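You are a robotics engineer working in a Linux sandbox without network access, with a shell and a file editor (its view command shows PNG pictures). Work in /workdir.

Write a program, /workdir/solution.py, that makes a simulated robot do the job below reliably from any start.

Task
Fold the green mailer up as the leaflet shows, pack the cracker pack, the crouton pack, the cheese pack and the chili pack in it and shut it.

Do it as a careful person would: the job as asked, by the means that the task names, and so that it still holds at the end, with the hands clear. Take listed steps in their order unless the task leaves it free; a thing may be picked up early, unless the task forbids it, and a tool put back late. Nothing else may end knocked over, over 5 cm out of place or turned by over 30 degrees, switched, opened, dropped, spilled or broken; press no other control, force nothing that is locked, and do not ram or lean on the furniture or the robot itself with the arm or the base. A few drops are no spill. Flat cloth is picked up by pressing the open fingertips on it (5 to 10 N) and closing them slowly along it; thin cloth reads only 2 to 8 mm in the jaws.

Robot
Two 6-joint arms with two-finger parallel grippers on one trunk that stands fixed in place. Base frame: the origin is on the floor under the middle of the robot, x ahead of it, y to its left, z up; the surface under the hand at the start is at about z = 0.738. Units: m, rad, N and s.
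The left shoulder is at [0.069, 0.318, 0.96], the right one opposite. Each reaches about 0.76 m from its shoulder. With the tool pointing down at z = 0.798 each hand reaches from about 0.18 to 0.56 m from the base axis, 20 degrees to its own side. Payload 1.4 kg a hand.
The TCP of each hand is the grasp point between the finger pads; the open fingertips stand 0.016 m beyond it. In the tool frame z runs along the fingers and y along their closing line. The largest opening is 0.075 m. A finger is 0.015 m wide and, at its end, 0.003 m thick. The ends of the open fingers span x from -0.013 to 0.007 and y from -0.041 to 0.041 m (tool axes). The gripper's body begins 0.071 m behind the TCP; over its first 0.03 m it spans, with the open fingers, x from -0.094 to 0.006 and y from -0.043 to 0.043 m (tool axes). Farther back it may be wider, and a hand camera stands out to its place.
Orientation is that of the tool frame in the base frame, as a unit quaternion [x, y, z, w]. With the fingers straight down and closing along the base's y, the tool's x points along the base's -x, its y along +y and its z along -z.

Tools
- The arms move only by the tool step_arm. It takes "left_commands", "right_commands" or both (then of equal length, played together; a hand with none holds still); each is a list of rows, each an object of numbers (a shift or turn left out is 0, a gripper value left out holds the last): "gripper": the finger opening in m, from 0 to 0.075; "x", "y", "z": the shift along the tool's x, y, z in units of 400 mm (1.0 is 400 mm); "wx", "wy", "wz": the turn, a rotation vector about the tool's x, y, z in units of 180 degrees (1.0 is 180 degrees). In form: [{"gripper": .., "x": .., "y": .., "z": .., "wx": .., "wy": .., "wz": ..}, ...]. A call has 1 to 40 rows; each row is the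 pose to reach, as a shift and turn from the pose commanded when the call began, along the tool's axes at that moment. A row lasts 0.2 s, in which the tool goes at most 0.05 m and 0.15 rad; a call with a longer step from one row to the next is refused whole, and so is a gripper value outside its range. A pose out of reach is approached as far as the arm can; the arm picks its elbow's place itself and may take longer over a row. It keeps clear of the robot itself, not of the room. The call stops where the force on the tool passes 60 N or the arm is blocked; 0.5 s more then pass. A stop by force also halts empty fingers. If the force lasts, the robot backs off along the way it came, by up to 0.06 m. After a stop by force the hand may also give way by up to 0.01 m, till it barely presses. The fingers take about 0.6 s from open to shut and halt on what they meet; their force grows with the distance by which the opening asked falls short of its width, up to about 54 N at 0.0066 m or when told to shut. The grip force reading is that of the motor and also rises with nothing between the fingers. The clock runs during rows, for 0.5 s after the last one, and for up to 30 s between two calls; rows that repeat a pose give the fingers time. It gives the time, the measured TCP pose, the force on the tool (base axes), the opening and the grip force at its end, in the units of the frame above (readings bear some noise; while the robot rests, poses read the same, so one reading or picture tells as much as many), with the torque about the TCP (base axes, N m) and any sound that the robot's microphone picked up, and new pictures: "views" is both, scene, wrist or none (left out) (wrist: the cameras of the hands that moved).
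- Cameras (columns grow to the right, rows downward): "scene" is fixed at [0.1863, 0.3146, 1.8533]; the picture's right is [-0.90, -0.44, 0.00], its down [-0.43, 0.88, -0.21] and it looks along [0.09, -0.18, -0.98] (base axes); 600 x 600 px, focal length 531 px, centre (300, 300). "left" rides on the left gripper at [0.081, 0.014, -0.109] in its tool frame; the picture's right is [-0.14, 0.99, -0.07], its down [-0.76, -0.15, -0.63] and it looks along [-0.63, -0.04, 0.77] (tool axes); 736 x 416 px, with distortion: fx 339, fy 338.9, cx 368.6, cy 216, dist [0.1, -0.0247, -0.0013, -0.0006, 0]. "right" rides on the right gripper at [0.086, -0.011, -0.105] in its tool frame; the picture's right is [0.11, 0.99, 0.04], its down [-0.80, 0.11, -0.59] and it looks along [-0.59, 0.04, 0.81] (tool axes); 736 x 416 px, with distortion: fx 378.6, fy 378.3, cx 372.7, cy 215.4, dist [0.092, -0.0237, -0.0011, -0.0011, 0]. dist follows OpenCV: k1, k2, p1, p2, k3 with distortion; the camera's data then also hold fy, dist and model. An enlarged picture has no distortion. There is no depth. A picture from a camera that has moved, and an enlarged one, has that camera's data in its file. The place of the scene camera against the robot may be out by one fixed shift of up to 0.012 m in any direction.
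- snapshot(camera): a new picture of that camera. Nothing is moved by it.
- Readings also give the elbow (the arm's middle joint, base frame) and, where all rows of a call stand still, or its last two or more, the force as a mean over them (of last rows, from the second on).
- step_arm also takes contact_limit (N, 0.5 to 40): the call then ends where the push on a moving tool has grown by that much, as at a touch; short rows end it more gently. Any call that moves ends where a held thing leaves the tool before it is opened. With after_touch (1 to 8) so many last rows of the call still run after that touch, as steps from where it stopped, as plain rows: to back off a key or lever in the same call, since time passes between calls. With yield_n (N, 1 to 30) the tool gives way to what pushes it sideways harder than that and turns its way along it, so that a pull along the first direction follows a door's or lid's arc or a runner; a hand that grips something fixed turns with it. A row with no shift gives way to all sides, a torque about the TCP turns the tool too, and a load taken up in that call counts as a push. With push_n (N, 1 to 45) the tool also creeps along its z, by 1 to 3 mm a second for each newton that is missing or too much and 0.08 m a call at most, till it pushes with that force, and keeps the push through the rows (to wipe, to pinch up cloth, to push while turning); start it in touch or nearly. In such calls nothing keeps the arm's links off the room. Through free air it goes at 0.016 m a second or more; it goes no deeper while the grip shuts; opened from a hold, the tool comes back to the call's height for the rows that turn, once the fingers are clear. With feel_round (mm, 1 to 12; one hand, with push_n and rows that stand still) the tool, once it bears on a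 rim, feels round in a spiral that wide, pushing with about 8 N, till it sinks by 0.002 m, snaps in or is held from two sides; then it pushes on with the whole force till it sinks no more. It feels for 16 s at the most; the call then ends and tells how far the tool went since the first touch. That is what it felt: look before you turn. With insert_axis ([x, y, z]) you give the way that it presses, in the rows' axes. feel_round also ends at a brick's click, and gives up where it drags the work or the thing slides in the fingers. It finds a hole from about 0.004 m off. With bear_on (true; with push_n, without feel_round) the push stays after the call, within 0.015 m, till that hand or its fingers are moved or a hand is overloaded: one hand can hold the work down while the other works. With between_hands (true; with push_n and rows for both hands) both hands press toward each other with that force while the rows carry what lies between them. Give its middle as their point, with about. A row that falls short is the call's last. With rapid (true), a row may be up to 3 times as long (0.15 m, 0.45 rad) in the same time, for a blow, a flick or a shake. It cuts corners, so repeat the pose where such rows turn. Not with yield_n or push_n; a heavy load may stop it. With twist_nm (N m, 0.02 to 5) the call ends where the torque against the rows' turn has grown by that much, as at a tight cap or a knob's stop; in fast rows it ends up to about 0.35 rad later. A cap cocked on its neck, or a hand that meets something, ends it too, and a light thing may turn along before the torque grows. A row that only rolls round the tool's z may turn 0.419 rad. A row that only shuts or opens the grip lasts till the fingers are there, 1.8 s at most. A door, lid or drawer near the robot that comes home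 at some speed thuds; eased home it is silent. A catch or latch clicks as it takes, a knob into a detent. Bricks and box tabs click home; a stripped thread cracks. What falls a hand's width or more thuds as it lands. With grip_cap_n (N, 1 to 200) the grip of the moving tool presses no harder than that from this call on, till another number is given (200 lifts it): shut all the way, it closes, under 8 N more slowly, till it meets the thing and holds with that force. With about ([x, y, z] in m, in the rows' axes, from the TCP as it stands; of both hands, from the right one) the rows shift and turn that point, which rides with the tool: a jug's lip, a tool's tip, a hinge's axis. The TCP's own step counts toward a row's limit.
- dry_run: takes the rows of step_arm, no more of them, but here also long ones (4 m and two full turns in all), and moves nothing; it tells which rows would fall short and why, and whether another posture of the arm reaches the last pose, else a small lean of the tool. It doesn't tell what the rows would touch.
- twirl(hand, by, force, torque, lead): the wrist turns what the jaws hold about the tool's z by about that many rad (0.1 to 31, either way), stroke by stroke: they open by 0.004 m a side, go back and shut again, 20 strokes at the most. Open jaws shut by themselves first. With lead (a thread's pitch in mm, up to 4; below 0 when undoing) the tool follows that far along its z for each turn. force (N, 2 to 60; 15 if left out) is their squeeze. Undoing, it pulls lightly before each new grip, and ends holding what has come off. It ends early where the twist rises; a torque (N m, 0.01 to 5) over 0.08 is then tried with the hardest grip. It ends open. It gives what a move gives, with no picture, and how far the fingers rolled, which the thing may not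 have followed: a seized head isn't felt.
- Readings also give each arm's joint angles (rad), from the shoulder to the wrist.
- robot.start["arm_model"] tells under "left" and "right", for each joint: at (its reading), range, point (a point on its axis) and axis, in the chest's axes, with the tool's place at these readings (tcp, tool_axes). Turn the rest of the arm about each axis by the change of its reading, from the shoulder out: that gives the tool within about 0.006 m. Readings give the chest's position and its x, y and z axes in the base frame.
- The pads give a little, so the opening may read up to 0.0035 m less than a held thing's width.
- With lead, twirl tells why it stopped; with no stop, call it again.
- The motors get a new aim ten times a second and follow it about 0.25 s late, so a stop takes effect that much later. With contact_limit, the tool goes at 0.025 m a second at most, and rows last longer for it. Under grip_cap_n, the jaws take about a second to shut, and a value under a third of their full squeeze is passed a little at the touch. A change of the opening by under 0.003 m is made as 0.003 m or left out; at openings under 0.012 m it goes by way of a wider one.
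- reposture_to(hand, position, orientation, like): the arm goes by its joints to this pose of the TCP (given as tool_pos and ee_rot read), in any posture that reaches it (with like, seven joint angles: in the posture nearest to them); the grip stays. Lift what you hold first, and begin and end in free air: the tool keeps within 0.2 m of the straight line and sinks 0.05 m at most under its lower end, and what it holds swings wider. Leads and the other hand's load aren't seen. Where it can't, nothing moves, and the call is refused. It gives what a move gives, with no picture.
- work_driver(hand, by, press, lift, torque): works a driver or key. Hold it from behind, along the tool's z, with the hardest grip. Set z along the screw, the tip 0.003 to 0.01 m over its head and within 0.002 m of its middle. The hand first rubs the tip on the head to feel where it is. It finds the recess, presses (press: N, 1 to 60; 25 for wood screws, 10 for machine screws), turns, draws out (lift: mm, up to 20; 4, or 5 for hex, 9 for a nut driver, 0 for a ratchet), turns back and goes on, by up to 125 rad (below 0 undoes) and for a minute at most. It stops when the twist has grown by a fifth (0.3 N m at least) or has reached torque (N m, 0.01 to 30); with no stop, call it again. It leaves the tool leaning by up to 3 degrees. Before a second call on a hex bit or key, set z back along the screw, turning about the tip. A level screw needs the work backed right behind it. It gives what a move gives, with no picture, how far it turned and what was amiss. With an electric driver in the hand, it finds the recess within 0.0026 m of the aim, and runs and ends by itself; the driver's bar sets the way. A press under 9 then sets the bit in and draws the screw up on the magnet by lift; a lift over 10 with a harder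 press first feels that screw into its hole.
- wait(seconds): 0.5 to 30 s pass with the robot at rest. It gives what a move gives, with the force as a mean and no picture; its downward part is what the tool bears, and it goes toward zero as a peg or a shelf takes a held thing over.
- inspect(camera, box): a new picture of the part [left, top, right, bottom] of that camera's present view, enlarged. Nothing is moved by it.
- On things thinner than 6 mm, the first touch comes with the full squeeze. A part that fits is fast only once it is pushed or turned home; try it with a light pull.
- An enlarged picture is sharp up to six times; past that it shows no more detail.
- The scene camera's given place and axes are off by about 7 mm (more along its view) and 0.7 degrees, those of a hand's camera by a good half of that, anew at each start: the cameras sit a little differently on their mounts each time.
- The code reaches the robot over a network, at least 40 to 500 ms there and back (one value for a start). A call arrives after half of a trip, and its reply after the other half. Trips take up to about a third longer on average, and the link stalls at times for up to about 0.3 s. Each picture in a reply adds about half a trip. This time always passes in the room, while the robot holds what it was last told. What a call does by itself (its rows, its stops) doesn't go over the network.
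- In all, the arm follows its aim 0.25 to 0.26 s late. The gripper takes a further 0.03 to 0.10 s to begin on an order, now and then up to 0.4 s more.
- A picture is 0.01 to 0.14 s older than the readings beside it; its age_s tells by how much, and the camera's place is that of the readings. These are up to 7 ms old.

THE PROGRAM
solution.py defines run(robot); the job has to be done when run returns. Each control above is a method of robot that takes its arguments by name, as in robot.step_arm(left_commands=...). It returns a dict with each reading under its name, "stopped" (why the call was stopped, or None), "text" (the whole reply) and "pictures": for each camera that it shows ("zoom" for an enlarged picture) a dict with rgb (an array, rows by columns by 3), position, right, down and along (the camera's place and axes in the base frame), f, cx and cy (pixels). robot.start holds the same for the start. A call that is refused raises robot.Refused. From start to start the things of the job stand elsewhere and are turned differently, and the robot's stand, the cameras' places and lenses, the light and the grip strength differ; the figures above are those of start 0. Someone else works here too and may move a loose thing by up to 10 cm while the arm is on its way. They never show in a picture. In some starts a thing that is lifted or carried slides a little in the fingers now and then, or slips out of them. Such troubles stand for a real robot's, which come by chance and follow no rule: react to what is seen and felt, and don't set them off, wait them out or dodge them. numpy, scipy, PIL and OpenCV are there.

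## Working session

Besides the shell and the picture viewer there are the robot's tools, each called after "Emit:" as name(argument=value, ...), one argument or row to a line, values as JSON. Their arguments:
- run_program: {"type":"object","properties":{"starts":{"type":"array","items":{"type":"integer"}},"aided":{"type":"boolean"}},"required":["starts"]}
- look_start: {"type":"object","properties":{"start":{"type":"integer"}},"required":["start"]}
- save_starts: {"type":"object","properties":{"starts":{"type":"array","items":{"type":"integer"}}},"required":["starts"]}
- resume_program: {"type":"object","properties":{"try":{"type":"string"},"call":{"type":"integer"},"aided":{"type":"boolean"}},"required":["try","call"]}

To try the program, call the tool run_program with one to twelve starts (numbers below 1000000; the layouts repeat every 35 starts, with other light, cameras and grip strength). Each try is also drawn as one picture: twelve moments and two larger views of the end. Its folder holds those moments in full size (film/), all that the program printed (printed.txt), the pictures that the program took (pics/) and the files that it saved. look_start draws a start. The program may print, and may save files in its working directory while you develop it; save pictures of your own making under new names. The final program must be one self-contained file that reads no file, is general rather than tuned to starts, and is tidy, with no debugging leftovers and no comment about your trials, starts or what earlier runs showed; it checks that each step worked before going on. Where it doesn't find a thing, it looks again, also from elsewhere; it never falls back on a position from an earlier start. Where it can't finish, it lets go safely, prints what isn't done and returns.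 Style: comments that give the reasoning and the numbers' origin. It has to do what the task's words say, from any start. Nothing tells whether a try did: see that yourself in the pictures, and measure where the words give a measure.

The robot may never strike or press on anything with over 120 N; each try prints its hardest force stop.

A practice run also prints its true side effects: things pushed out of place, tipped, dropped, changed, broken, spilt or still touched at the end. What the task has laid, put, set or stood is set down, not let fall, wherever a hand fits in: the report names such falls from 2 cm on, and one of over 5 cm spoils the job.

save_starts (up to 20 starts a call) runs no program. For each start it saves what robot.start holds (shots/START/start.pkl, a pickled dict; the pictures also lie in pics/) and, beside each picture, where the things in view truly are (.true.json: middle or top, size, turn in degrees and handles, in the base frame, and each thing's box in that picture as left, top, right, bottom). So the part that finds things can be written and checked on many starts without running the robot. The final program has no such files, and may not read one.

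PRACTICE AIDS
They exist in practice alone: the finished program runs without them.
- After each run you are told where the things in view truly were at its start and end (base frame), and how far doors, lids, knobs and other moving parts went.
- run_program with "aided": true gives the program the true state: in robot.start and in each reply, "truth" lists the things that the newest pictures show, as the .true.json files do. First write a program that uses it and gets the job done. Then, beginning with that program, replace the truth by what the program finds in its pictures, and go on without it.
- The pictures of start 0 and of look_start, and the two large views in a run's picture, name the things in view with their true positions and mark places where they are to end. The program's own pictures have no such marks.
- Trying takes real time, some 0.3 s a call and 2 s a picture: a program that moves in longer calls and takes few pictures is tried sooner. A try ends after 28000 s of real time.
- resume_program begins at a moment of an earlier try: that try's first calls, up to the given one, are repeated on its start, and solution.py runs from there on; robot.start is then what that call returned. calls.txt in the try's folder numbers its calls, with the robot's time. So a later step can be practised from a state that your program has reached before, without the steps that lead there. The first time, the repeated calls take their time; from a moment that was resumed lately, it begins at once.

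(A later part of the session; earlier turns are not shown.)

Emit:
run_program(
  starts=[85,106,109,110,111,112,114,115,117,118,122,123],
  aided=true,
)

```text
start 85: the program ran to its end; ended at 1853 s after 856 calls; force stops 0; side effects: none; picture: runs/100_start85/film.png
truly, at the start (base frame, m): green mailer middle [0.415, 0.097, 0.746], turned -128.0 degrees; cracker pack middle [0.573, -0.245, 0.753], turned 129.0 degrees; green mailer inside top [0.418, 0.094, 0.747], turned -128.0 degrees; crouton pack middle [0.438, 0.47, 0.753], turned 107.0 degrees; cheese pack middle [0.337, -0.187, 0.753], turned 43.0 degrees; chili pack middle [0.673, 0.383, 0.752], turned -27.0 degrees; green mailer right inner wall middle [0.289, -0.064, 0.746], turned to 0.0 degrees (shut 90.0, open 0.0); green mailer right wall top middle [0.31, -0.037, 0.746], turned to 0.0 degrees (shut 90.0, open 0.0); green mailer right outer wall middle [0.331, -0.01, 0.746], turned to 0.0 degrees (shut 90.0, open 0.0); green mailer front wall middle [0.34, 0.155, 0.746], turned to 0.0 degrees (shut 90.0, open 0.0); green mailer right front ear middle [0.261, 0.054, 0.746], turned to -0.0 degrees (shut 90.0, open 0.0); green mailer left front ear middle [0.42, 0.256, 0.746], turned to -0.0 degrees (shut 90.0, open 0.0); green mailer right back ear middle [0.41, -0.063, 0.746], turned to 0.0 degrees (shut 90.0, open 0.0); green mailer left outer wall middle [0.498, 0.203, 0.746], turned to 0.0 degrees (shut 90.0, open 0.0); green mailer left wall top middle [0.52, 0.23, 0.746], turned to 0.0 degrees (shut 90.0, open 0.0); green mailer right lid wing middle [0.494, -0.112, 0.746], turned to 0.0 degrees (shut 90.0, open 0.0)
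truly, at the end (base frame, m): green mailer middle [0.466, -0.006, 0.746], turned -96.0 degrees; green mailer right wall top middle [0.455, -0.106, 0.809], turned to 91.2 degrees (shut 90.0, open 0.0); green mailer left wall top middle [0.477, 0.093, 0.809], turned to 91.0 degrees (shut 90.0, open 0.0); green mailer right lid wing middle [0.456, -0.098, 0.783], turned to 89.0 degrees (shut 90.0, open 0.0); green mailer right outer wall middle [0.455, -0.109, 0.778], turned to 89.6 degrees (shut 90.0, open 0.0); green mailer right inner wall middle [0.455, -0.102, 0.778], turned to 88.1 degrees (shut 90.0, open 0.0); green mailer left lid wing middle [0.476, 0.086, 0.783], turned to 89.0 degrees (shut 90.0, open 0.0); green mailer left outer wall middle [0.477, 0.097, 0.778], turned to 89.6 degrees (shut 90.0, open 0.0); green mailer left inner wall middle [0.476, 0.09, 0.778], turned to 88.4 degrees (shut 90.0, open 0.0); green mailer front wall middle [0.402, 0.001, 0.777], turned to 89.2 degrees (shut 90.0, open 0.0); green mailer tuck flap middle [0.405, 0.0, 0.776], turned to 88.6 degrees (shut 90.0, open 0.0); green mailer lid middle [0.466, -0.006, 0.807], turned to 91.0 degrees (shut 90.0, open 0.0); green mailer back wall middle [0.529, -0.013, 0.778], turned to 91.1 degrees (shut 90.0, open 0.0)
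truly, parts that move: green mailer right inner wall turns from 90 (shut) to 0 (open) degrees: 0 at the start, 0 to 108.9 on the way, 88.1 at the end; green mailer right wall top turns from 90 (shut) to 0 (open) degrees: 0 at the start, 0 to 99 on the way, 91.2 at the end; green mailer right outer wall turns from 90 (shut) to 0 (open) degrees: 0 at the start, 0 to 90.4 on the way, 89.6 at the end; green mailer front wall turns from 90 (shut) to 0 (open) degrees: 0 at the start, 0 to 134.4 on the way, 89.2 at the end; green mailer right front ear turns from 90 (shut) to 0 (open) degrees: -0 at the start, -0.6 to 160.1 on the way, 89.6 at the end; green mailer left front ear turns from 90 (shut) to 0 (open) degrees: -0 at the start, -0.6 to 160.4 on the way, 89.6 at the end; green mailer right back ear turns from 90 (shut) to 0 (open) degrees: 0 at the start, 0 to 153 on the way, 89.6 at the end; green mailer left outer wall turns from 90 (shut) to 0 (open) degrees: 0 at the start, 0 to 90.4 on the way, 89.6 at the end

start 106: the program ran to its end; ended at 1459 s after 754 calls; force stops 0; side effects: none; picture: runs/100_start106/film.png
truly, at the start (base frame, m): green mailer middle [0.351, 0.107, 0.749], turned -67.0 degrees; cracker pack middle [0.536, -0.257, 0.756], turned 66.0 degrees; green mailer inside top [0.355, 0.109, 0.751], turned -67.0 degrees; crouton pack middle [0.457, 0.395, 0.756], turned 153.0 degrees; cheese pack middle [0.299, 0.473, 0.756], turned -127.0 degrees; chili pack middle [0.622, 0.021, 0.756], turned 104.0 degrees; green mailer left wall top middle [0.286, 0.264, 0.749], turned to 0.0 degrees (shut 90.0, open 0.0); green mailer left outer wall middle [0.299, 0.232, 0.749], turned to 0.0 degrees (shut 90.0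, open 0.0); green mailer left inner wall middle [0.273, 0.296, 0.749], turned to 0.0 degrees (shut 90.0, open 0.0); green mailer left back ear middle [0.389, 0.262, 0.749], turned to 0.0 degrees (shut 90.0, open 0.0); green mailer left front ear middle [0.215, 0.19, 0.749], turned to -0.0 degrees (shut 90.0, open 0.0); green mailer back wall middle [0.439, 0.144, 0.749], turned to -0.0 degrees (shut 90.0, open 0.0); green mailer left lid wing middle [0.483, 0.287, 0.749], turned to 0.0 degrees (shut 90.0, open 0.0); green mailer front wall middle [0.263, 0.071, 0.749], turned to 0.0 degrees (shut 90.0, open 0.0); green mailer lid middle [0.526, 0.18, 0.749], turned to 0.0 degrees (shut 90.0, open 0.0); green mailer right outer wall middle [0.403, -0.017, 0.749], turned to 0.0 degrees (shut 90.0, open 0.0)
truly, at the end (base frame, m): green mailer middle [0.454, -0.033, 0.749], turned -97.0 degrees; green mailer right wall top middle [0.441, -0.132, 0.812], turned to 90.4 degrees (shut 90.0, open 0.0); green mailer right lid wing middle [0.442, -0.125, 0.786], turned to 89.0 degrees (shut 90.0, open 0.0); green mailer left wall top middle [0.466, 0.067, 0.812], turned to 90.3 degrees (shut 90.0, open 0.0); green mailer right outer wall middle [0.441, -0.136, 0.781], turned to 89.6 degrees (shut 90.0, open 0.0); green mailer right inner wall middle [0.442, -0.129, 0.781], turned to 88.9 degrees (shut 90.0, open 0.0); green mailer front wall middle [0.39, -0.025, 0.781], turned to 89.3 degrees (shut 90.0, open 0.0); green mailer tuck flap middle [0.393, -0.025, 0.78], turned to 88.4 degrees (shut 90.0, open 0.0); green mailer left lid wing middle [0.465, 0.059, 0.786], turned to 89.0 degrees (shut 90.0, open 0.0); green mailer left outer wall middle [0.466, 0.07, 0.781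], turned to 89.6 degrees (shut 90.0, open 0.0); green mailer left inner wall middle [0.466, 0.063, 0.781], turned to 89.0 degrees (shut 90.0, open 0.0); green mailer lid middle [0.454, -0.033, 0.81], turned to 91.2 degrees (shut 90.0, open 0.0); green mailer back wall middle [0.517, -0.041, 0.781], turned to 90.9 degrees (shut 90.0, open 0.0)
truly, parts that move: green mailer left wall top turns from 90 (shut) to 0 (open) degrees: 0 at the start, 0 to 98.8 on the way, 90.3 at the end; green mailer left outer wall turns from 90 (shut) to 0 (open) degrees: 0 at the start, 0 to 90.4 on the way, 89.6 at the end; green mailer left inner wall turns from 90 (shut) to 0 (open) degrees: 0 at the start, 0 to 110.2 on the way, 89 at the end; green mailer left back ear turns from 90 (shut) to 0 (open) degrees: 0 at the start, 0 to 156.8 on the way, 89.6 at the end; green mailer left front ear turns from 90 (shut) to 0 (open) degrees: -0 at the start, -4.1 to 159.2 on the way, 89.6 at the end; green mailer back wall turns from 90 (shut) to 0 (open) degrees: -0 at the start, -0.1 to 91.3 on the way, 90.9 at the end; green mailer left lid wing turns from 90 (shut) to 0 (open) degrees: 0 at the start, 0 to 93.8 on the way, 89 at the end; green mailer front wall turns from 90 (shut) to 0 (open) degrees: 0 at the start, 0 to 136.7 on the way, 89.3 at the end

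start 109: the program ran to its end; ended at 1467 s after 846 calls; force stops 0; side effects: none; picture: runs/100_start109/film.png
truly, at the start (base frame, m): green mailer middle [0.41, 0.116, 0.737], turned -57.0 degrees; cracker pack middle [0.313, 0.424, 0.745], turned -170.0 degrees; green mailer inside top [0.414, 0.118, 0.739], turned -57.0 degrees; crouton pack middle [0.514, 0.482, 0.745], turned 63.0 degrees; cheese pack middle [0.313, -0.141, 0.745], turned -96.0 degrees; chili pack middle [0.396, -0.28, 0.744], turned 52.0 degrees; green mailer front wall middle [0.331, 0.064, 0.737], turned to 0.0 degrees (shut 90.0, open 0.0); green mailer right front ear middle [0.402, -0.043, 0.737], turned to -0.0 degrees (shut 90.0, open 0.0); green mailer left inner wall middle [0.298, 0.287, 0.737], turned to 0.0 degrees (shut 90.0, open 0.0); green mailer left wall top middle [0.317, 0.258, 0.737], turned to 0.0 degrees (shut 90.0, open 0.0); green mailer left outer wall middle [0.336, 0.229, 0.737], turned to 0.0 degrees (shut 90.0, open 0.0); green mailer left back ear middle [0.419, 0.275, 0.737], turned to 0.0 degrees (shut 90.0, open 0.0); green mailer left front ear middle [0.261, 0.172, 0.737], turned to -0.0 degrees (shut 90.0, open 0.0); green mailer right outer wall middle [0.484, 0.003, 0.737], turned to 0.0 degrees (shut 90.0, open 0.0); green mailer right wall top middle [0.503, -0.026, 0.737], turned to 0.0 degrees (shut 90.0, open 0.0); green mailer right inner wall middle [0.522, -0.055, 0.737], turned to 0.0 degrees (shut 90.0, open 0.0)
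truly, at the end (base frame, m): green mailer middle [0.444, -0.002, 0.737], turned -96.0 degrees; green mailer right wall top middle [0.433, -0.101, 0.8], turned to 93.8 degrees (shut 90.0, open 0.0); green mailer right lid wing middle [0.434, -0.094, 0.774], turned to 89.0 degrees (shut 90.0, open 0.0); green mailer right outer wall middle [0.433, -0.105, 0.769], turned to 89.6 degrees (shut 90.0, open 0.0); green mailer right inner wall middle [0.434, -0.098, 0.769], turned to 85.6 degrees (shut 90.0, open 0.0); green mailer left wall top middle [0.455, 0.098, 0.8], turned to 91.0 degrees (shut 90.0, open 0.0); green mailer front wall middle [0.38, 0.005, 0.768], turned to 89.3 degrees (shut 90.0, open 0.0); green mailer tuck flap middle [0.383, 0.005, 0.767], turned to 88.5 degrees (shut 90.0, open 0.0); green mailer left lid wing middle [0.454, 0.09, 0.774], turned to 89.0 degrees (shut 90.0, open 0.0); green mailer left outer wall middle [0.455, 0.101, 0.769], turned to 89.6 degrees (shut 90.0, open 0.0); green mailer left inner wall middle [0.455, 0.094, 0.769], turned to 88.4 degrees (shut 90.0, open 0.0); green mailer lid middle [0.445, -0.002, 0.798], turned to 91.1 degrees (shut 90.0, open 0.0); green mailer back wall middle [0.507, -0.009, 0.769], turned to 91.0 degrees (shut 90.0, open 0.0)
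truly, parts that move: green mailer front wall turns from 90 (shut) to 0 (open) degrees: 0 at the start, 0 to 135.3 on the way, 89.3 at the end; green mailer right front ear turns from 90 (shut) to 0 (open) degrees: -0 at the start, -1.9 to 158.3 on the way, 89.6 at the end; green mailer left inner wall turns from 90 (shut) to 0 (open) degrees: 0 at the start, 0 to 111.5 on the way, 88.4 at the end; green mailer left wall top turns from 90 (shut) to 0 (open) degrees: 0 at the start, 0 to 98.8 on the way, 91 at the end; green mailer left outer wall turns from 90 (shut) to 0 (open) degrees: 0 at the start, 0 to 90.4 on the way, 89.6 at the end; green mailer left back ear turns from 90 (shut) to 0 (open) degrees: 0 at the start, 0 to 156.5 on the way, 89.6 at the end; green mailer left front ear turns from 90 (shut) to 0 (open) degrees: -0 at the start, -1.9 to 163.2 on the way, 89.6 at the end; green mailer right outer wall turns from 90 (shut) to 0 (open) degrees: 0 at the start, 0 to 90.4 on the way, 89.6 at the end

start 110: the program ran to its end; ended at 1316 s after 782 calls; force stops 0; side effects: tb box right dust is still touched; tb box flap is still touched; picture: runs/100_start110/film.png
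truly, at the start (base frame, m): green mailer middle [0.409, -0.003, 0.748], turned -145.0 degrees; cracker pack middle [0.459, 0.279, 0.756], turned -115.0 degrees; green mailer inside top [0.412, -0.006, 0.75], turned -145.0 degrees; crouton pack middle [0.389, -0.349, 0.756], turned 139.0 degrees; cheese pack middle [0.233, -0.315, 0.755], turned -144.0 degrees; chili pack middle [0.659, 0.294, 0.754], turned 107.0 degrees; green mailer right back ear middle [0.357, -0.153, 0.748], turned to 0.0 degrees (shut 90.0, open 0.0); green mailer right inner wall middle [0.241, -0.119, 0.748], turned to 0.0 degrees (shut 90.0, open 0.0); green mailer right wall top middle [0.27, -0.099, 0.748], turned to 0.0 degrees (shut 90.0, open 0.0); green mailer right outer wall middle [0.298, -0.079, 0.748], turned to 0.0 degrees (shut 90.0, open 0.0); green mailer right lid wing middle [0.423, -0.225, 0.748], turned to 0.0 degrees (shut 90.0, open 0.0); green mailer right front ear middle [0.25, 0.002, 0.748], turned to -0.0 degrees (shut 90.0, open 0.0); green mailer back wall middle [0.464, -0.082, 0.748], turned to -0.0 degrees (shut 90.0, open 0.0); green mailer lid middle [0.517, -0.159, 0.748], turned to -0.0 degrees (shut 90.0, open 0.0); green mailer front wall middle [0.355, 0.076, 0.748], turned to 0.0 degrees (shut 90.0, open 0.0); green mailer tuck flap middle [0.568, -0.233, 0.748], turned to -0.0 degrees (shut 90.0, open 0.0)
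truly, at the end (base frame, m): green mailer middle [0.467, -0.001, 0.748], turned -90.0 degrees; cracker pack middle [0.497, 0.042, 0.759], turned 90.0 degrees; green mailer inside top [0.471, -0.001, 0.75], turned -90.0 degrees; crouton pack middle [0.499, -0.049, 0.759], turned -91.0 degrees; cheese pack middle [0.44, -0.035, 0.758], turned -90.0 degrees; chili pack middle [0.448, 0.047, 0.757], turned 89.0 degrees; green mailer right lid wing middle [0.467, -0.092, 0.836], turned to 92.0 degrees (shut 90.0, open 0.0); green mailer right wall top middle [0.467, -0.101, 0.811], turned to 90.9 degrees (shut 90.0, open 0.0); green mailer right front ear middle [0.431, -0.101, 0.779], turned to 89.6 degrees (shut 90.0, open 0.0); green mailer right inner wall middle [0.467, -0.098, 0.78], turned to 88.4 degrees (shut 90.0, open 0.0); green mailer right outer wall middle [0.467, -0.105, 0.78], turned to 89.6 degrees (shut 90.0, open 0.0); green mailer lid middle [0.483, -0.001, 0.853], turned to 46.7 degrees (shut 90.0, open 0.0); green mailer front wall middle [0.403, -0.001, 0.779], turned to 89.5 degrees (shut 90.0, open 0.0); green mailer tuck flap middle [0.42, -0.001, 0.916], turned to -8.9 degrees (shut 90.0, open 0.0); green mailer back wall middle [0.531, -0.001, 0.78], turned to 91.2 degrees (shut 90.0, open 0.0); green mailer left lid wing middle [0.467, 0.092, 0.836], turned to 87.9 degrees (shut 90.0, open 0.0)
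truly, parts that move: green mailer right back ear turns from 90 (shut) to 0 (open) degrees: 0 at the start, 0 to 154.5 on the way, 89.6 at the end; green mailer right inner wall turns from 90 (shut) to 0 (open) degrees: 0 at the start, 0 to 109.8 on the way, 88.4 at the end; green mailer right wall top turns from 90 (shut) to 0 (open) degrees: 0 at the start, 0 to 99 on the way, 90.9 at the end; green mailer right outer wall turns from 90 (shut) to 0 (open) degrees: 0 at the start, 0 to 90.4 on the way, 89.6 at the end; green mailer right lid wing turns from 90 (shut) to 0 (open) degrees: 0 at the start, -0.3 to 94.6 on the way, 92 at the end; green mailer right front ear turns from 90 (shut) to 0 (open) degrees: -0 at the start, -1.4 to 163.7 on the way, 89.6 at the end; green mailer back wall turns from 90 (shut) to 0 (open) degrees: -0 at the start, -0.4 to 91.2 on the way, 91.2 at the end; green mailer lid turns from 90 (shut) to 0 (open) degrees: -0 at the start, -3 to 46.8 on the way, 46.7 at the end

start 111: the program ran to its end; ended at 1469 s after 818 calls; force stops 0; side effects: none; picture: runs/100_start111/film.png
truly, at the start (base frame, m): green mailer middle [0.36, 0.224, 0.745], turned -65.0 degrees; cracker pack middle [0.341, 0.625, 0.753], turned -138.0 degrees; green mailer inside top [0.364, 0.225, 0.747], turned -65.0 degrees; crouton pack middle [0.45, -0.117, 0.753], turned 95.0 degrees; cheese pack middle [0.394, 0.522, 0.752], turned 158.0 degrees; chili pack middle [0.35, -0.047, 0.752], turned -174.0 degrees; green mailer right front ear middle [0.33, 0.067, 0.745], turned to -0.0 degrees (shut 90.0, open 0.0); green mailer left inner wall middle [0.273, 0.408, 0.745], turned to 0.0 degrees (shut 90.0, open 0.0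); green mailer left wall top middle [0.288, 0.377, 0.745], turned to 0.0 degrees (shut 90.0, open 0.0); green mailer right wall top middle [0.432, 0.07, 0.745], turned to 0.0 degrees (shut 90.0, open 0.0); green mailer right inner wall middle [0.447, 0.039, 0.745], turned to 0.0 degrees (shut 90.0, open 0.0); green mailer right outer wall middle [0.418, 0.102, 0.745], turned to 0.0 degrees (shut 90.0, open 0.0); green mailer left outer wall middle [0.302, 0.346, 0.745], turned to 0.0 degrees (shut 90.0, open 0.0); green mailer left back ear middle [0.39, 0.38, 0.745], turned to 0.0 degrees (shut 90.0, open 0.0); green mailer front wall middle [0.274, 0.183, 0.745], turned to 0.0 degrees (shut 90.0, open 0.0); green mailer left front ear middle [0.22, 0.3, 0.745], turned to -0.0 degrees (shut 90.0, open 0.0)
truly, at the end (base frame, m): green mailer middle [0.476, 0.004, 0.745], turned -93.0 degrees; green mailer right wall top middle [0.471, -0.096, 0.808], turned to 90.6 degrees (shut 90.0, open 0.0); green mailer left wall top middle [0.482, 0.104, 0.808], turned to 90.7 degrees (shut 90.0, open 0.0); green mailer right lid wing middle [0.471, -0.088, 0.782], turned to 89.0 degrees (shut 90.0, open 0.0); green mailer right outer wall middle [0.471, -0.099, 0.777], turned to 89.6 degrees (shut 90.0, open 0.0); green mailer right inner wall middle [0.471, -0.092, 0.777], turned to 88.7 degrees (shut 90.0, open 0.0); green mailer left lid wing middle [0.481, 0.096, 0.782], turned to 89.0 degrees (shut 90.0, open 0.0); green mailer left outer wall middle [0.482, 0.108, 0.777], turned to 89.6 degrees (shut 90.0, open 0.0); green mailer left inner wall middle [0.481, 0.1, 0.777], turned to 88.6 degrees (shut 90.0, open 0.0); green mailer front wall middle [0.412, 0.008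, 0.776], turned to 89.3 degrees (shut 90.0, open 0.0); green mailer tuck flap middle [0.415, 0.008, 0.775], turned to 88.5 degrees (shut 90.0, open 0.0); green mailer lid middle [0.477, 0.004, 0.806], turned to 91.1 degrees (shut 90.0, open 0.0); green mailer back wall middle [0.539, 0.001, 0.777], turned to 91.0 degrees (shut 90.0, open 0.0)
truly, parts that move: green mailer right front ear turns from 90 (shut) to 0 (open) degrees: -0 at the start, -3 to 161.9 on the way, 89.6 at the end; green mailer left inner wall turns from 90 (shut) to 0 (open) degrees: 0 at the start, 0 to 110 on the way, 88.6 at the end; green mailer left wall top turns from 90 (shut) to 0 (open) degrees: 0 at the start, 0 to 98.8 on the way, 90.7 at the end; green mailer right wall top turns from 90 (shut) to 0 (open) degrees: 0 at the start, 0 to 99 on the way, 90.6 at the end; green mailer right inner wall turns from 90 (shut) to 0 (open) degrees: 0 at the start, 0 to 109.7 on the way, 88.7 at the end; green mailer right outer wall turns from 90 (shut) to 0 (open) degrees: 0 at the start, 0 to 90.4 on the way, 89.6 at the end; green mailer left outer wall turns from 90 (shut) to 0 (open) degrees: 0 at the start, 0 to 90.4 on the way, 89.6 at the end; green mailer left back ear turns from 90 (shut) to 0 (open) degrees: 0 at the start, 0 to 156 on the way, 89.6 at the end

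start 112: the program ran to its end; ended at 1508 s after 876 calls; force stops 0; side effects: none; picture: runs/100_start112/film.png
truly, at the start (base frame, m): green mailer middle [0.343, 0.227, 0.733], turned -67.0 degrees; cracker pack middle [0.202, 0.55, 0.741], turned 14.0 degrees; green mailer inside top [0.347, 0.229, 0.735], turned -67.0 degrees; crouton pack middle [0.59, -0.014, 0.741], turned -62.0 degrees; cheese pack middle [0.442, 0.56, 0.741], turned -60.0 degrees; chili pack middle [0.425, -0.139, 0.739], turned 126.0 degrees; green mailer left outer wall middle [0.29, 0.352, 0.733], turned to 0.0 degrees (shut 90.0, open 0.0); green mailer left wall top middle [0.277, 0.384, 0.733], turned to 0.0 degrees (shut 90.0, open 0.0); green mailer left inner wall middle [0.263, 0.415, 0.733], turned to 0.0 degrees (shut 90.0, open 0.0); green mailer left front ear middle [0.206, 0.309, 0.733], turned to -0.0 degrees (shut 90.0, open 0.0); green mailer left back ear middle [0.38, 0.383, 0.733], turned to 0.0 degrees (shut 90.0, open 0.0); green mailer front wall middle [0.256, 0.19, 0.733], turned to 0.0 degrees (shut 90.0, open 0.0); green mailer back wall middle [0.431, 0.265, 0.733], turned to -0.0 degrees (shut 90.0, open 0.0); green mailer left lid wing middle [0.474, 0.408, 0.733], turned to 0.0 degrees (shut 90.0, open 0.0); green mailer lid middle [0.518, 0.301, 0.733], turned to -0.0 degrees (shut 90.0, open 0.0); green mailer right outer wall middle [0.396, 0.103, 0.733], turned to 0.0 degrees (shut 90.0, open 0.0)
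truly, at the end (base frame, m): green mailer middle [0.44, 0.0, 0.733], turned -100.0 degrees; green mailer right wall top middle [0.422, -0.098, 0.796], turned to 90.9 degrees (shut 90.0, open 0.0); green mailer right outer wall middle [0.421, -0.102, 0.765], turned to 89.6 degrees (shut 90.0, open 0.0); green mailer right lid wing middle [0.424, -0.091, 0.77], turned to 88.6 degrees (shut 90.0, open 0.0); green mailer right inner wall middle [0.423, -0.095, 0.765], turned to 88.8 degrees (shut 90.0, open 0.0); green mailer left wall top middle [0.458, 0.099, 0.796], turned to 90.7 degrees (shut 90.0, open 0.0); green mailer front wall middle [0.377, 0.012, 0.764], turned to 89.3 degrees (shut 90.0, open 0.0); green mailer tuck flap middle [0.38, 0.011, 0.763], turned to 88.2 degrees (shut 90.0, open 0.0); green mailer left lid wing middle [0.457, 0.091, 0.77], turned to 89.0 degrees (shut 90.0, open 0.0); green mailer left outer wall middle [0.459, 0.102, 0.765], turned to 89.6 degrees (shut 90.0, open 0.0); green mailer left inner wall middle [0.457, 0.095, 0.765], turned to 88.7 degrees (shut 90.0, open 0.0); green mailer lid middle [0.441, 0.0, 0.794], turned to 91.4 degrees (shut 90.0, open 0.0); green mailer back wall middle [0.503, -0.011, 0.765], turned to 90.7 degrees (shut 90.0, open 0.0)
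truly, parts that move: green mailer left outer wall turns from 90 (shut) to 0 (open) degrees: 0 at the start, 0 to 90.4 on the way, 89.6 at the end; green mailer left wall top turns from 90 (shut) to 0 (open) degrees: 0 at the start, 0 to 99 on the way, 90.7 at the end; green mailer left inner wall turns from 90 (shut) to 0 (open) degrees: 0 at the start, 0 to 107.9 on the way, 88.7 at the end; green mailer left front ear turns from 90 (shut) to 0 (open) degrees: -0 at the start, -4.8 to 161.9 on the way, 89.6 at the end; green mailer left back ear turns from 90 (shut) to 0 (open) degrees: 0 at the start, 0 to 155.2 on the way, 89.6 at the end; green mailer front wall turns from 90 (shut) to 0 (open) degrees: 0 at the start, 0 to 137.1 on the way, 89.3 at the end; green mailer back wall turns from 90 (shut) to 0 (open) degrees: -0 at the start, -0 to 91.3 on the way, 90.7 at the end; green mailer left lid wing turns from 90 (shut) to 0 (open) degrees: 0 at the start, 0 to 96.2 on the way, 89 at the end

start 114: the program ran to its end; ended at 1135 s after 660 calls; force stops 0; side effects: none; picture: runs/100_start114/film.png
truly, at the start (base frame, m): green mailer middle [0.392, 0.146, 0.733], turned -101.0 degrees; cracker pack middle [0.268, 0.344, 0.741], turned 18.0 degrees; green mailer inside top [0.396, 0.145, 0.735], turned -101.0 degrees; crouton pack middle [0.406, -0.169, 0.741], turned 173.0 degrees; cheese pack middle [0.579, 0.403, 0.74], turned -174.0 degrees; chili pack middle [0.298, -0.19, 0.74], turned 80.0 degrees; green mailer right front ear middle [0.275, 0.037, 0.733], turned to -0.0 degrees (shut 90.0, open 0.0); green mailer right inner wall middle [0.354, -0.055, 0.733], turned to 0.0 degrees (shut 90.0, open 0.0);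 green mailer right wall top middle [0.36, -0.021, 0.733], turned to 0.0 degrees (shut 90.0, open 0.0); green mailer left front ear middle [0.324, 0.29, 0.733], turned to -0.0 degrees (shut 90.0, open 0.0); green mailer right outer wall middle [0.367, 0.013, 0.733], turned to 0.0 degrees (shut 90.0, open 0.0); green mailer front wall middle [0.299, 0.164, 0.733], turned to 0.0 degrees (shut 90.0, open 0.0); green mailer left outer wall middle [0.418, 0.278, 0.733], turned to 0.0 degrees (shut 90.0, open 0.0); green mailer left wall top middle [0.425, 0.312, 0.733], turned to 0.0 degrees (shut 90.0, open 0.0); green mailer left inner wall middle [0.431, 0.346, 0.733], turned to 0.0 degrees (shut 90.0, open 0.0); green mailer right back ear middle [0.46, 0.001, 0.733], turned to 0.0 degrees (shut 90.0, open 0.0)
truly, at the end (base frame, m): green mailer middle [0.411, -0.019, 0.733], turned -92.0 degrees; cracker pack middle [0.445, 0.024, 0.744], turned 89.0 degrees; green mailer inside top [0.415, -0.019, 0.735], turned -92.0 degrees; crouton pack middle [0.442, -0.067, 0.744], turned -93.0 degrees; cheese pack middle [0.579, 0.403, 0.74], turned -174.0 degrees; green mailer right wall top middle [0.407, -0.119, 0.796], turned to 90.7 degrees (shut 90.0, open 0.0); green mailer right lid wing middle [0.469, -0.137, 0.86], turned to 11.3 degrees (shut 90.0, open 0.0); green mailer right outer wall middle [0.407, -0.123, 0.765], turned to 89.6 degrees (shut 90.0, open 0.0); green mailer right inner wall middle [0.407, -0.116, 0.765], turned to 88.7 degrees (shut 90.0, open 0.0); green mailer tuck flap middle [0.481, -0.022, 0.949], turned to -0.5 degrees (shut 90.0, open 0.0); green mailer front wall middle [0.346, -0.017, 0.764], turned to 89.4 degrees (shut 90.0, open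 0.0); green mailer lid middle [0.478, -0.022, 0.859], turned to -0.4 degrees (shut 90.0, open 0.0); green mailer back wall middle [0.475, -0.022, 0.765], turned to 88.6 degrees (shut 90.0, open 0.0); green mailer left wall top middle [0.414, 0.081, 0.796], turned to 87.8 degrees (shut 90.0, open 0.0); green mailer left inner wall middle [0.414, 0.077, 0.765], turned to 91.6 degrees (shut 90.0, open 0.0); green mailer left lid wing middle [0.478, 0.093, 0.86], turned to 11.2 degrees (shut 90.0, open 0.0)
truly, parts that move: green mailer right front ear turns from 90 (shut) to 0 (open) degrees: -0 at the start, -2.5 to 160.5 on the way, 89.6 at the end; green mailer right inner wall turns from 90 (shut) to 0 (open) degrees: 0 at the start, 0 to 109.8 on the way, 88.7 at the end; green mailer right wall top turns from 90 (shut) to 0 (open) degrees: 0 at the start, 0 to 98.8 on the way, 90.7 at the end; green mailer left front ear turns from 90 (shut) to 0 (open) degrees: -0 at the start, -2.5 to 158.5 on the way, 89.6 at the end; green mailer right outer wall turns from 90 (shut) to 0 (open) degrees: 0 at the start, 0 to 90.4 on the way, 89.6 at the end; green mailer front wall turns from 90 (shut) to 0 (open) degrees: 0 at the start, 0 to 135.7 on the way, 89.4 at the end; green mailer left outer wall turns from 90 (shut) to 0 (open) degrees: 0 at the start, 0 to 90.4 on the way, 89.6 at the end; green mailer left wall top turns from 90 (shut) to 0 (open) degrees: 0 at the start, 0 to 88.4 on the way, 87.8 at the end

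start 115: the program ran to its end; ended at 1522 s after 855 calls; force stops 0; side effects: none; picture: runs/100_start115/film.png
truly, at the start (base frame, m): green mailer middle [0.348, -0.015, 0.739], turned -67.0 degrees; cracker pack middle [0.349, 0.312, 0.746], turned -150.0 degrees; green mailer inside top [0.352, -0.013, 0.74], turned -67.0 degrees; crouton pack middle [0.571, -0.16, 0.746], turned 153.0 degrees; cheese pack middle [0.519, 0.344, 0.746], turned 127.0 degrees; chili pack middle [0.295, -0.275, 0.745], turned -155.0 degrees; green mailer right front ear middle [0.311, -0.17, 0.739], turned to -0.0 degrees (shut 90.0, open 0.0); green mailer front wall middle [0.26, -0.052, 0.739], turned to 0.0 degrees (shut 90.0, open 0.0); green mailer right outer wall middle [0.401, -0.139, 0.739], turned to 0.0 degrees (shut 90.0, open 0.0); green mailer right wall top middle [0.414, -0.171, 0.739], turned to 0.0 degrees (shut 90.0, open 0.0); green mailer left wall top middle [0.282, 0.142, 0.739], turned to 0.0 degrees (shut 90.0, open 0.0); green mailer left outer wall middle [0.295, 0.11, 0.739], turned to 0.0 degrees (shut 90.0, open 0.0); green mailer left inner wall middle [0.268, 0.173, 0.739], turned to 0.0 degrees (shut 90.0, open 0.0); green mailer right inner wall middle [0.427, -0.203, 0.739], turned to 0.0 degrees (shut 90.0, open 0.0); green mailer left back ear middle [0.385, 0.141, 0.739], turned to 0.0 degrees (shut 90.0, open 0.0); green mailer right back ear middle [0.485, -0.096, 0.739], turned to 0.0 degrees (shut 90.0, open 0.0)
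truly, at the end (base frame, m): green mailer middle [0.443, -0.006, 0.739], turned -99.0 degrees; green mailer right wall top middle [0.427, -0.105, 0.802], turned to 91.3 degrees (shut 90.0, open 0.0); green mailer right lid wing middle [0.428, -0.097, 0.776], turned to 89.0 degrees (shut 90.0, open 0.0); green mailer right outer wall middle [0.426, -0.108, 0.771], turned to 89.6 degrees (shut 90.0, open 0.0); green mailer right inner wall middle [0.427, -0.101, 0.771], turned to 88.1 degrees (shut 90.0, open 0.0); green mailer left wall top middle [0.459, 0.093, 0.802], turned to 89.8 degrees (shut 90.0, open 0.0); green mailer front wall middle [0.379, 0.004, 0.77], turned to 89.2 degrees (shut 90.0, open 0.0); green mailer tuck flap middle [0.382, 0.004, 0.769], turned to 88.6 degrees (shut 90.0, open 0.0); green mailer lid middle [0.443, -0.006, 0.8], turned to 91.0 degrees (shut 90.0, open 0.0); green mailer left lid wing middle [0.457, 0.085, 0.776], turned to 89.0 degrees (shut 90.0, open 0.0); green mailer left outer wall middle [0.459, 0.096, 0.771], turned to 89.6 degrees (shut 90.0, open 0.0); green mailer left inner wall middle [0.458, 0.089, 0.771], turned to 89.5 degrees (shut 90.0, open 0.0); green mailer back wall middle [0.505, -0.016, 0.771], turned to 91.1 degrees (shut 90.0, open 0.0)
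truly, parts that move: green mailer right front ear turns from 90 (shut) to 0 (open) degrees: -0 at the start, -0.9 to 158.6 on the way, 89.6 at the end; green mailer front wall turns from 90 (shut) to 0 (open) degrees: 0 at the start, 0 to 134.7 on the way, 89.2 at the end; green mailer right outer wall turns from 90 (shut) to 0 (open) degrees: 0 at the start, 0 to 90.4 on the way, 89.6 at the end; green mailer right wall top turns from 90 (shut) to 0 (open) degrees: 0 at the start, 0 to 98.8 on the way, 91.3 at the end; green mailer left wall top turns from 90 (shut) to 0 (open) degrees: 0 at the start, 0 to 98.9 on the way, 89.8 at the end; green mailer left outer wall turns from 90 (shut) to 0 (open) degrees: 0 at the start, 0 to 90.4 on the way, 89.6 at the end; green mailer left inner wall turns from 90 (shut) to 0 (open) degrees: 0 at the start, 0 to 109.4 on the way, 89.5 at the end; green mailer right inner wall turns from 90 (shut) to 0 (open) degrees: 0 at the start, 0 to 109.7 on the way, 88.1 at the end

start 117: the program ran to its end; ended at 1451 s after 831 calls; force stops 0; side effects: none; picture: runs/100_start117/film.png
truly, at the start (base frame, m): green mailer middle [0.404, 0.084, 0.74], turned -120.0 degrees; cracker pack middle [0.663, 0.166, 0.748], turned 172.0 degrees; green mailer inside top [0.407, 0.082, 0.742], turned -120.0 degrees; crouton pack middle [0.521, 0.398, 0.748], turned -82.0 degrees; cheese pack middle [0.423, -0.224, 0.748], turned 139.0 degrees; chili pack middle [0.326, -0.251, 0.747], turned 127.0 degrees; green mailer right inner wall middle [0.302, -0.093, 0.74], turned to 0.0 degrees (shut 90.0, open 0.0); green mailer right wall top middle [0.319, -0.063, 0.74], turned to 0.0 degrees (shut 90.0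, open 0.0); green mailer right outer wall middle [0.336, -0.033, 0.74], turned to 0.0 degrees (shut 90.0, open 0.0); green mailer left front ear middle [0.386, 0.243, 0.74], turned to -0.0 degrees (shut 90.0, open 0.0); green mailer front wall middle [0.321, 0.131, 0.74], turned to 0.0 degrees (shut 90.0, open 0.0); green mailer right back ear middle [0.421, -0.074, 0.74], turned to 0.0 degrees (shut 90.0, open 0.0); green mailer right front ear middle [0.258, 0.019, 0.74], turned to -0.0 degrees (shut 90.0, open 0.0); green mailer left outer wall middle [0.471, 0.201, 0.74], turned to 0.0 degrees (shut 90.0, open 0.0); green mailer left wall top middle [0.488, 0.231, 0.74], turned to 0.0 degrees (shut 90.0, open 0.0); green mailer left inner wall middle [0.505, 0.261, 0.74], turned to 0.0 degrees (shut 90.0, open 0.0)
truly, at the end (base frame, m): green mailer middle [0.45, -0.006, 0.74], turned -91.0 degrees; green mailer right wall top middle [0.449, -0.106, 0.803], turned to 92.3 degrees (shut 90.0, open 0.0); green mailer left wall top middle [0.451, 0.095, 0.803], turned to 90.6 degrees (shut 90.0, open 0.0); green mailer right lid wing middle [0.45, -0.098, 0.778], turned to 89.0 degrees (shut 90.0, open 0.0); green mailer right outer wall middle [0.449, -0.109, 0.772], turned to 89.6 degrees (shut 90.0, open 0.0); green mailer left lid wing middle [0.452, 0.087, 0.778], turned to 89.0 degrees (shut 90.0, open 0.0); green mailer left outer wall middle [0.451, 0.098, 0.772], turned to 89.6 degrees (shut 90.0, open 0.0); green mailer right inner wall middle [0.449, -0.102, 0.772], turned to 87.1 degrees (shut 90.0, open 0.0); green mailer left inner wall middle [0.451, 0.091, 0.772], turned to 88.8 degrees (shut 90.0, open 0.0); green mailer front wall middle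 [0.386, -0.005, 0.772], turned to 89.4 degrees (shut 90.0, open 0.0); green mailer tuck flap middle [0.389, -0.005, 0.771], turned to 88.1 degrees (shut 90.0, open 0.0); green mailer lid middle [0.451, -0.006, 0.801], turned to 91.5 degrees (shut 90.0, open 0.0); green mailer back wall middle [0.514, -0.006, 0.772], turned to 90.6 degrees (shut 90.0, open 0.0)
truly, parts that move: green mailer right inner wall turns from 90 (shut) to 0 (open) degrees: 0 at the start, 0 to 110.5 on the way, 87.1 at the end; green mailer right wall top turns from 90 (shut) to 0 (open) degrees: 0 at the start, 0 to 99.1 on the way, 92.3 at the end; green mailer right outer wall turns from 90 (shut) to 0 (open) degrees: 0 at the start, 0 to 90.4 on the way, 89.6 at the end; green mailer left front ear turns from 90 (shut) to 0 (open) degrees: -0 at the start, -2.9 to 163.4 on the way, 89.6 at the end; green mailer front wall turns from 90 (shut) to 0 (open) degrees: 0 at the start, 0 to 136 on the way, 89.4 at the end; green mailer right back ear turns from 90 (shut) to 0 (open) degrees: 0 at the start, 0 to 159.9 on the way, 89.6 at the end; green mailer right front ear turns from 90 (shut) to 0 (open) degrees: -0 at the start, -2.9 to 161.4 on the way, 89.6 at the end; green mailer left outer wall turns from 90 (shut) to 0 (open) degrees: 0 at the start, 0 to 90.4 on the way, 89.6 at the end

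start 118: the program ran to its end; ended at 63 s after 39 calls; force stops 0; side effects: none; picture: runs/100_start118/film.png
truly, at the start (base frame, m): green mailer middle [0.461, 0.229, 0.748], turned -83.0 degrees; cracker pack middle [0.492, 0.532, 0.757], turned -97.0 degrees; green mailer inside top [0.465, 0.23, 0.75], turned -83.0 degrees; crouton pack middle [0.641, 0.445, 0.757], turned -77.0 degrees; cheese pack middle [0.466, -0.107, 0.756], turned -176.0 degrees; chili pack middle [0.653, -0.073, 0.755], turned 27.0 degrees; green mailer left front ear middle [0.352, 0.346, 0.748], turned to -0.0 degrees (shut 90.0, open 0.0); green mailer left outer wall middle [0.445, 0.363, 0.748], turned to 0.0 degrees (shut 90.0, open 0.0); green mailer left wall top middle [0.441, 0.398, 0.748], turned to 0.0 degrees (shut 90.0, open 0.0); green mailer left inner wall middle [0.437, 0.432, 0.748], turned to 0.0 degrees (shut 90.0, open 0.0); green mailer front wall middle [0.366, 0.218, 0.748], turned to 0.0 degrees (shut 90.0, open 0.0); green mailer left back ear middle [0.539, 0.368, 0.748], turned to 0.0 degrees (shut 90.0, open 0.0); green mailer back wall middle [0.556, 0.24, 0.748], turned to -0.0 degrees (shut 90.0, open 0.0); green mailer right front ear middle [0.382, 0.09, 0.748], turned to -0.0 degrees (shut 90.0, open 0.0); green mailer right outer wall middle [0.477, 0.095, 0.748], turned to 0.0 degrees (shut 90.0, open 0.0); green mailer left lid wing middle [0.636, 0.366, 0.748], turned to 0.0 degrees (shut 90.0, open 0.0)
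truly, at the end (base frame, m): green mailer middle [0.461, 0.229, 0.748], turned -83.0 degrees; cracker pack middle [0.492, 0.532, 0.757], turned -97.0 degrees; green mailer inside top [0.465, 0.23, 0.75], turned -83.0 degrees; crouton pack middle [0.641, 0.445, 0.757], turned -77.0 degrees; cheese pack middle [0.466, -0.107, 0.756], turned -176.0 degrees; chili pack middle [0.653, -0.073, 0.755], turned 27.0 degrees; green mailer left front ear middle [0.352, 0.346, 0.748], turned to -0.0 degrees (shut 90.0, open 0.0); green mailer left inner wall middle [0.437, 0.432, 0.748], turned to 0.0 degrees (shut 90.0, open 0.0); green mailer left wall top middle [0.441, 0.398, 0.748], turned to 0.0 degrees (shut 90.0, open 0.0); green mailer left outer wall middle [0.445, 0.363, 0.748], turned to 0.0 degrees (shut 90.0, open 0.0); green mailer front wall middle [0.366, 0.218, 0.748], turned to 0.0 degrees (shut 90.0, open 0.0); green mailer left back ear middle [0.539, 0.368, 0.748], turned to 0.0 degrees (shut 90.0, open 0.0)
truly, parts that move: green mailer left front ear turns from 90 (shut) to 0 (open) degrees: -0 at the start, -0 to -0 on the way, -0 at the end; green mailer left outer wall turns from 90 (shut) to 0 (open) degrees: 0 at the start, 0 to 0 on the way, 0 at the end; green mailer left wall top turns from 90 (shut) to 0 (open) degrees: 0 at the start, 0 to 0 on the way, 0 at the end; green mailer left inner wall turns from 90 (shut) to 0 (open) degrees: 0 at the start, 0 to 0 on the way, 0 at the end; green mailer front wall turns from 90 (shut) to 0 (open) degrees: 0 at the start, 0 to 0 on the way, 0 at the end; green mailer left back ear turns from 90 (shut) to 0 (open) degrees: 0 at the start, 0 to 0 on the way, 0 at the end; green mailer back wall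 turns from 90 (shut) to 0 (open) degrees: -0 at the start, -0 to -0 on the way, -0 at the end; green mailer right front ear turns from 90 (shut) to 0 (open) degrees: -0 at the start, -0 to -0 on the way, -0 at the end

start 122: the program ran to its end; ended at 2348 s after 1053 calls; force stops 0; side effects: none; picture: runs/100_start122/film.png
truly, at the start (base frame, m): green mailer middle [0.529, 0.104, 0.742], turned 45.0 degrees; cracker pack middle [0.594, -0.132, 0.749], turned -91.0 degrees; green mailer inside top [0.526, 0.107, 0.744], turned 45.0 degrees; crouton pack middle [0.719, 0.445, 0.749], turned 31.0 degrees; cheese pack middle [0.433, -0.239, 0.749], turned -99.0 degrees; chili pack middle [0.591, 0.412, 0.749], turned 70.0 degrees; green mailer tuck flap middle [0.33, 0.301, 0.742], turned to -0.0 degrees (shut 90.0, open 0.0); green mailer left inner wall middle [0.385, -0.041, 0.742], turned to 0.0 degrees (shut 90.0, open 0.0); green mailer lid middle [0.394, 0.237, 0.742], turned to -0.0 degrees (shut 90.0, open 0.0); green mailer left lid wing middle [0.312, 0.156, 0.742], turned to 0.0 degrees (shut 90.0, open 0.0); green mailer left wall top middle [0.409, -0.017, 0.742], turned to 0.0 degrees (shut 90.0, open 0.0); green mailer left back ear middle [0.371, 0.079, 0.742], turned to 0.0 degrees (shut 90.0, open 0.0); green mailer left outer wall middle [0.434, 0.008, 0.742], turned to 0.0 degrees (shut 90.0, open 0.0); green mailer back wall middle [0.461, 0.171, 0.742], turned to -0.0 degrees (shut 90.0, open 0.0); green mailer right lid wing middle [0.475, 0.32, 0.742], turned to 0.0 degrees (shut 90.0, open 0.0); green mailer left front ear middle [0.505, -0.054, 0.742], turned to -0.0 degrees (shut 90.0, open 0.0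)
truly, at the end (base frame, m): green mailer middle [0.459, -0.005, 0.742], turned -93.0 degrees; green mailer right wall top middle [0.453, -0.105, 0.805], turned to 93.8 degrees (shut 90.0, open 0.0); green mailer left wall top middle [0.464, 0.095, 0.805], turned to 90.8 degrees (shut 90.0, open 0.0); green mailer right lid wing middle [0.453, -0.098, 0.779], turned to 89.0 degrees (shut 90.0, open 0.0); green mailer right outer wall middle [0.453, -0.109, 0.774], turned to 89.6 degrees (shut 90.0, open 0.0); green mailer right inner wall middle [0.453, -0.102, 0.774], turned to 85.5 degrees (shut 90.0, open 0.0); green mailer front wall middle [0.394, -0.002, 0.773], turned to 89.4 degrees (shut 90.0, open 0.0); green mailer left lid wing middle [0.464, 0.087, 0.779], turned to 89.0 degrees (shut 90.0, open 0.0); green mailer left outer wall middle [0.464, 0.098, 0.774], turned to 89.6 degrees (shut 90.0, open 0.0); green mailer tuck flap middle [0.397, -0.002, 0.772], turned to 88.4 degrees (shut 90.0, open 0.0); green mailer left inner wall middle [0.464, 0.091, 0.774], turned to 88.6 degrees (shut 90.0, open 0.0); green mailer lid middle [0.459, -0.005, 0.803], turned to 91.2 degrees (shut 90.0, open 0.0); green mailer back wall middle [0.522, -0.009, 0.774], turned to 90.9 degrees (shut 90.0, open 0.0)
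truly, parts that move: green mailer tuck flap turns from 90 (shut) to 0 (open) degrees: -0 at the start, -8.3 to 112.7 on the way, 88.4 at the end; green mailer left inner wall turns from 90 (shut) to 0 (open) degrees: 0 at the start, 0 to 107.9 on the way, 88.6 at the end; green mailer lid turns from 90 (shut) to 0 (open) degrees: -0 at the start, -2.3 to 91.2 on the way, 91.2 at the end; green mailer left lid wing turns from 90 (shut) to 0 (open) degrees: 0 at the start, -1.1 to 96.9 on the way, 89 at the end; green mailer left wall top turns from 90 (shut) to 0 (open) degrees: 0 at the start, 0 to 98.8 on the way, 90.8 at the end; green mailer left back ear turns from 90 (shut) to 0 (open) degrees: 0 at the start, 0 to 161.6 on the way, 89.6 at the end; green mailer left outer wall turns from 90 (shut) to 0 (open) degrees: 0 at the start, 0 to 90.4 on the way, 89.6 at the end; green mailer back wall turns from 90 (shut) to 0 (open) degrees: -0 at the start, -0.1 to 91.3 on the way, 90.9 at the end

start 123: the program ran to its end; ended at 1609 s after 835 calls; force stops 0; side effects: none; picture: runs/100_start123/film.png
truly, at the start (base frame, m): green mailer middle [0.3, 0.134, 0.746], turned -110.0 degrees; cracker pack middle [0.409, 0.478, 0.753], turned -153.0 degrees; green mailer inside top [0.304, 0.133, 0.747], turned -110.0 degrees; crouton pack middle [0.243, 0.411, 0.753], turned 7.0 degrees; cheese pack middle [0.297, -0.129, 0.752], turned -26.0 degrees; chili pack middle [0.425, -0.137, 0.753], turned 80.0 degrees; green mailer right outer wall middle [0.254, 0.007, 0.746], turned to 0.0 degrees (shut 90.0, open 0.0); green mailer right wall top middle [0.242, -0.025, 0.746], turned to 0.0 degrees (shut 90.0, open 0.0); green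 mailer right inner wall middle [0.23, -0.058, 0.746], turned to 0.0 degrees (shut 90.0, open 0.0); green mailer right back ear middle [0.345, -0.019, 0.746], turned to 0.0 degrees (shut 90.0, open 0.0); green mailer back wall middle [0.39, 0.101, 0.746], turned to -0.0 degrees (shut 90.0, open 0.0); green mailer left wall top middle [0.358, 0.294, 0.746], turned to 0.0 degrees (shut 90.0, open 0.0); green mailer left inner wall middle [0.37, 0.326, 0.746], turned to 0.0 degrees (shut 90.0, open 0.0); green mailer left front ear middle [0.256, 0.287, 0.746], turned to -0.0 degrees (shut 90.0, open 0.0); green mailer left outer wall middle [0.346, 0.261, 0.746], turned to 0.0 degrees (shut 90.0, open 0.0); green mailer right lid wing middle [0.44, -0.04, 0.746], turned to 0.0 degrees (shut 90.0, open 0.0)
truly, at the end (base frame, m): green mailer middle [0.449, -0.018, 0.746], turned -101.0 degrees; green mailer right wall top middle [0.43, -0.116, 0.809], turned to 91.1 degrees (shut 90.0, open 0.0); green mailer right outer wall middle [0.429, -0.12, 0.777], turned to 89.6 degrees (shut 90.0, open 0.0); green mailer right lid wing middle [0.432, -0.109, 0.783], turned to 88.4 degrees (shut 90.0, open 0.0); green mailer right inner wall middle [0.43, -0.113, 0.777], turned to 88.8 degrees (shut 90.0, open 0.0); green mailer left wall top middle [0.469, 0.08, 0.809], turned to 90.5 degrees (shut 90.0, open 0.0); green mailer front wall middle [0.386, -0.006, 0.777], turned to 89.3 degrees (shut 90.0, open 0.0); green mailer left lid wing middle [0.468, 0.072, 0.783], turned to 89.0 degrees (shut 90.0, open 0.0); green mailer tuck flap middle [0.389, -0.006, 0.776], turned to 88.2 degrees (shut 90.0, open 0.0); green mailer left outer wall middle [0.469, 0.083, 0.777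], turned to 89.6 degrees (shut 90.0, open 0.0); green mailer left inner wall middle [0.468, 0.076, 0.778], turned to 88.9 degrees (shut 90.0, open 0.0); green mailer lid middle [0.45, -0.018, 0.806], turned to 91.4 degrees (shut 90.0, open 0.0); green mailer back wall middle [0.512, -0.031, 0.777], turned to 90.8 degrees (shut 90.0, open 0.0)
truly, parts that move: green mailer right outer wall turns from 90 (shut) to 0 (open) degrees: 0 at the start, 0 to 90.4 on the way, 89.6 at the end; green mailer right wall top turns from 90 (shut) to 0 (open) degrees: 0 at the start, 0 to 98.7 on the way, 91.1 at the end; green mailer right inner wall turns from 90 (shut) to 0 (open) degrees: 0 at the start, 0 to 109.5 on the way, 88.8 at the end; green mailer right back ear turns from 90 (shut) to 0 (open) degrees: 0 at the start, 0 to 155.6 on the way, 89.6 at the end; green mailer back wall turns from 90 (shut) to 0 (open) degrees: -0 at the start, -0.1 to 91.3 on the way, 90.8 at the end; green mailer left wall top turns from 90 (shut) to 0 (open) degrees: 0 at the start, 0 to 98.5 on the way, 90.5 at the end; green mailer left inner wall turns from 90 (shut) to 0 (open) degrees: 0 at the start, 0 to 108.4 on the way, 88.9 at the end; green mailer left front ear turns from 90 (shut) to 0 (open) degrees: -0 at the start, -2.2 to 156.7 on the way, 89.6 at the end
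```

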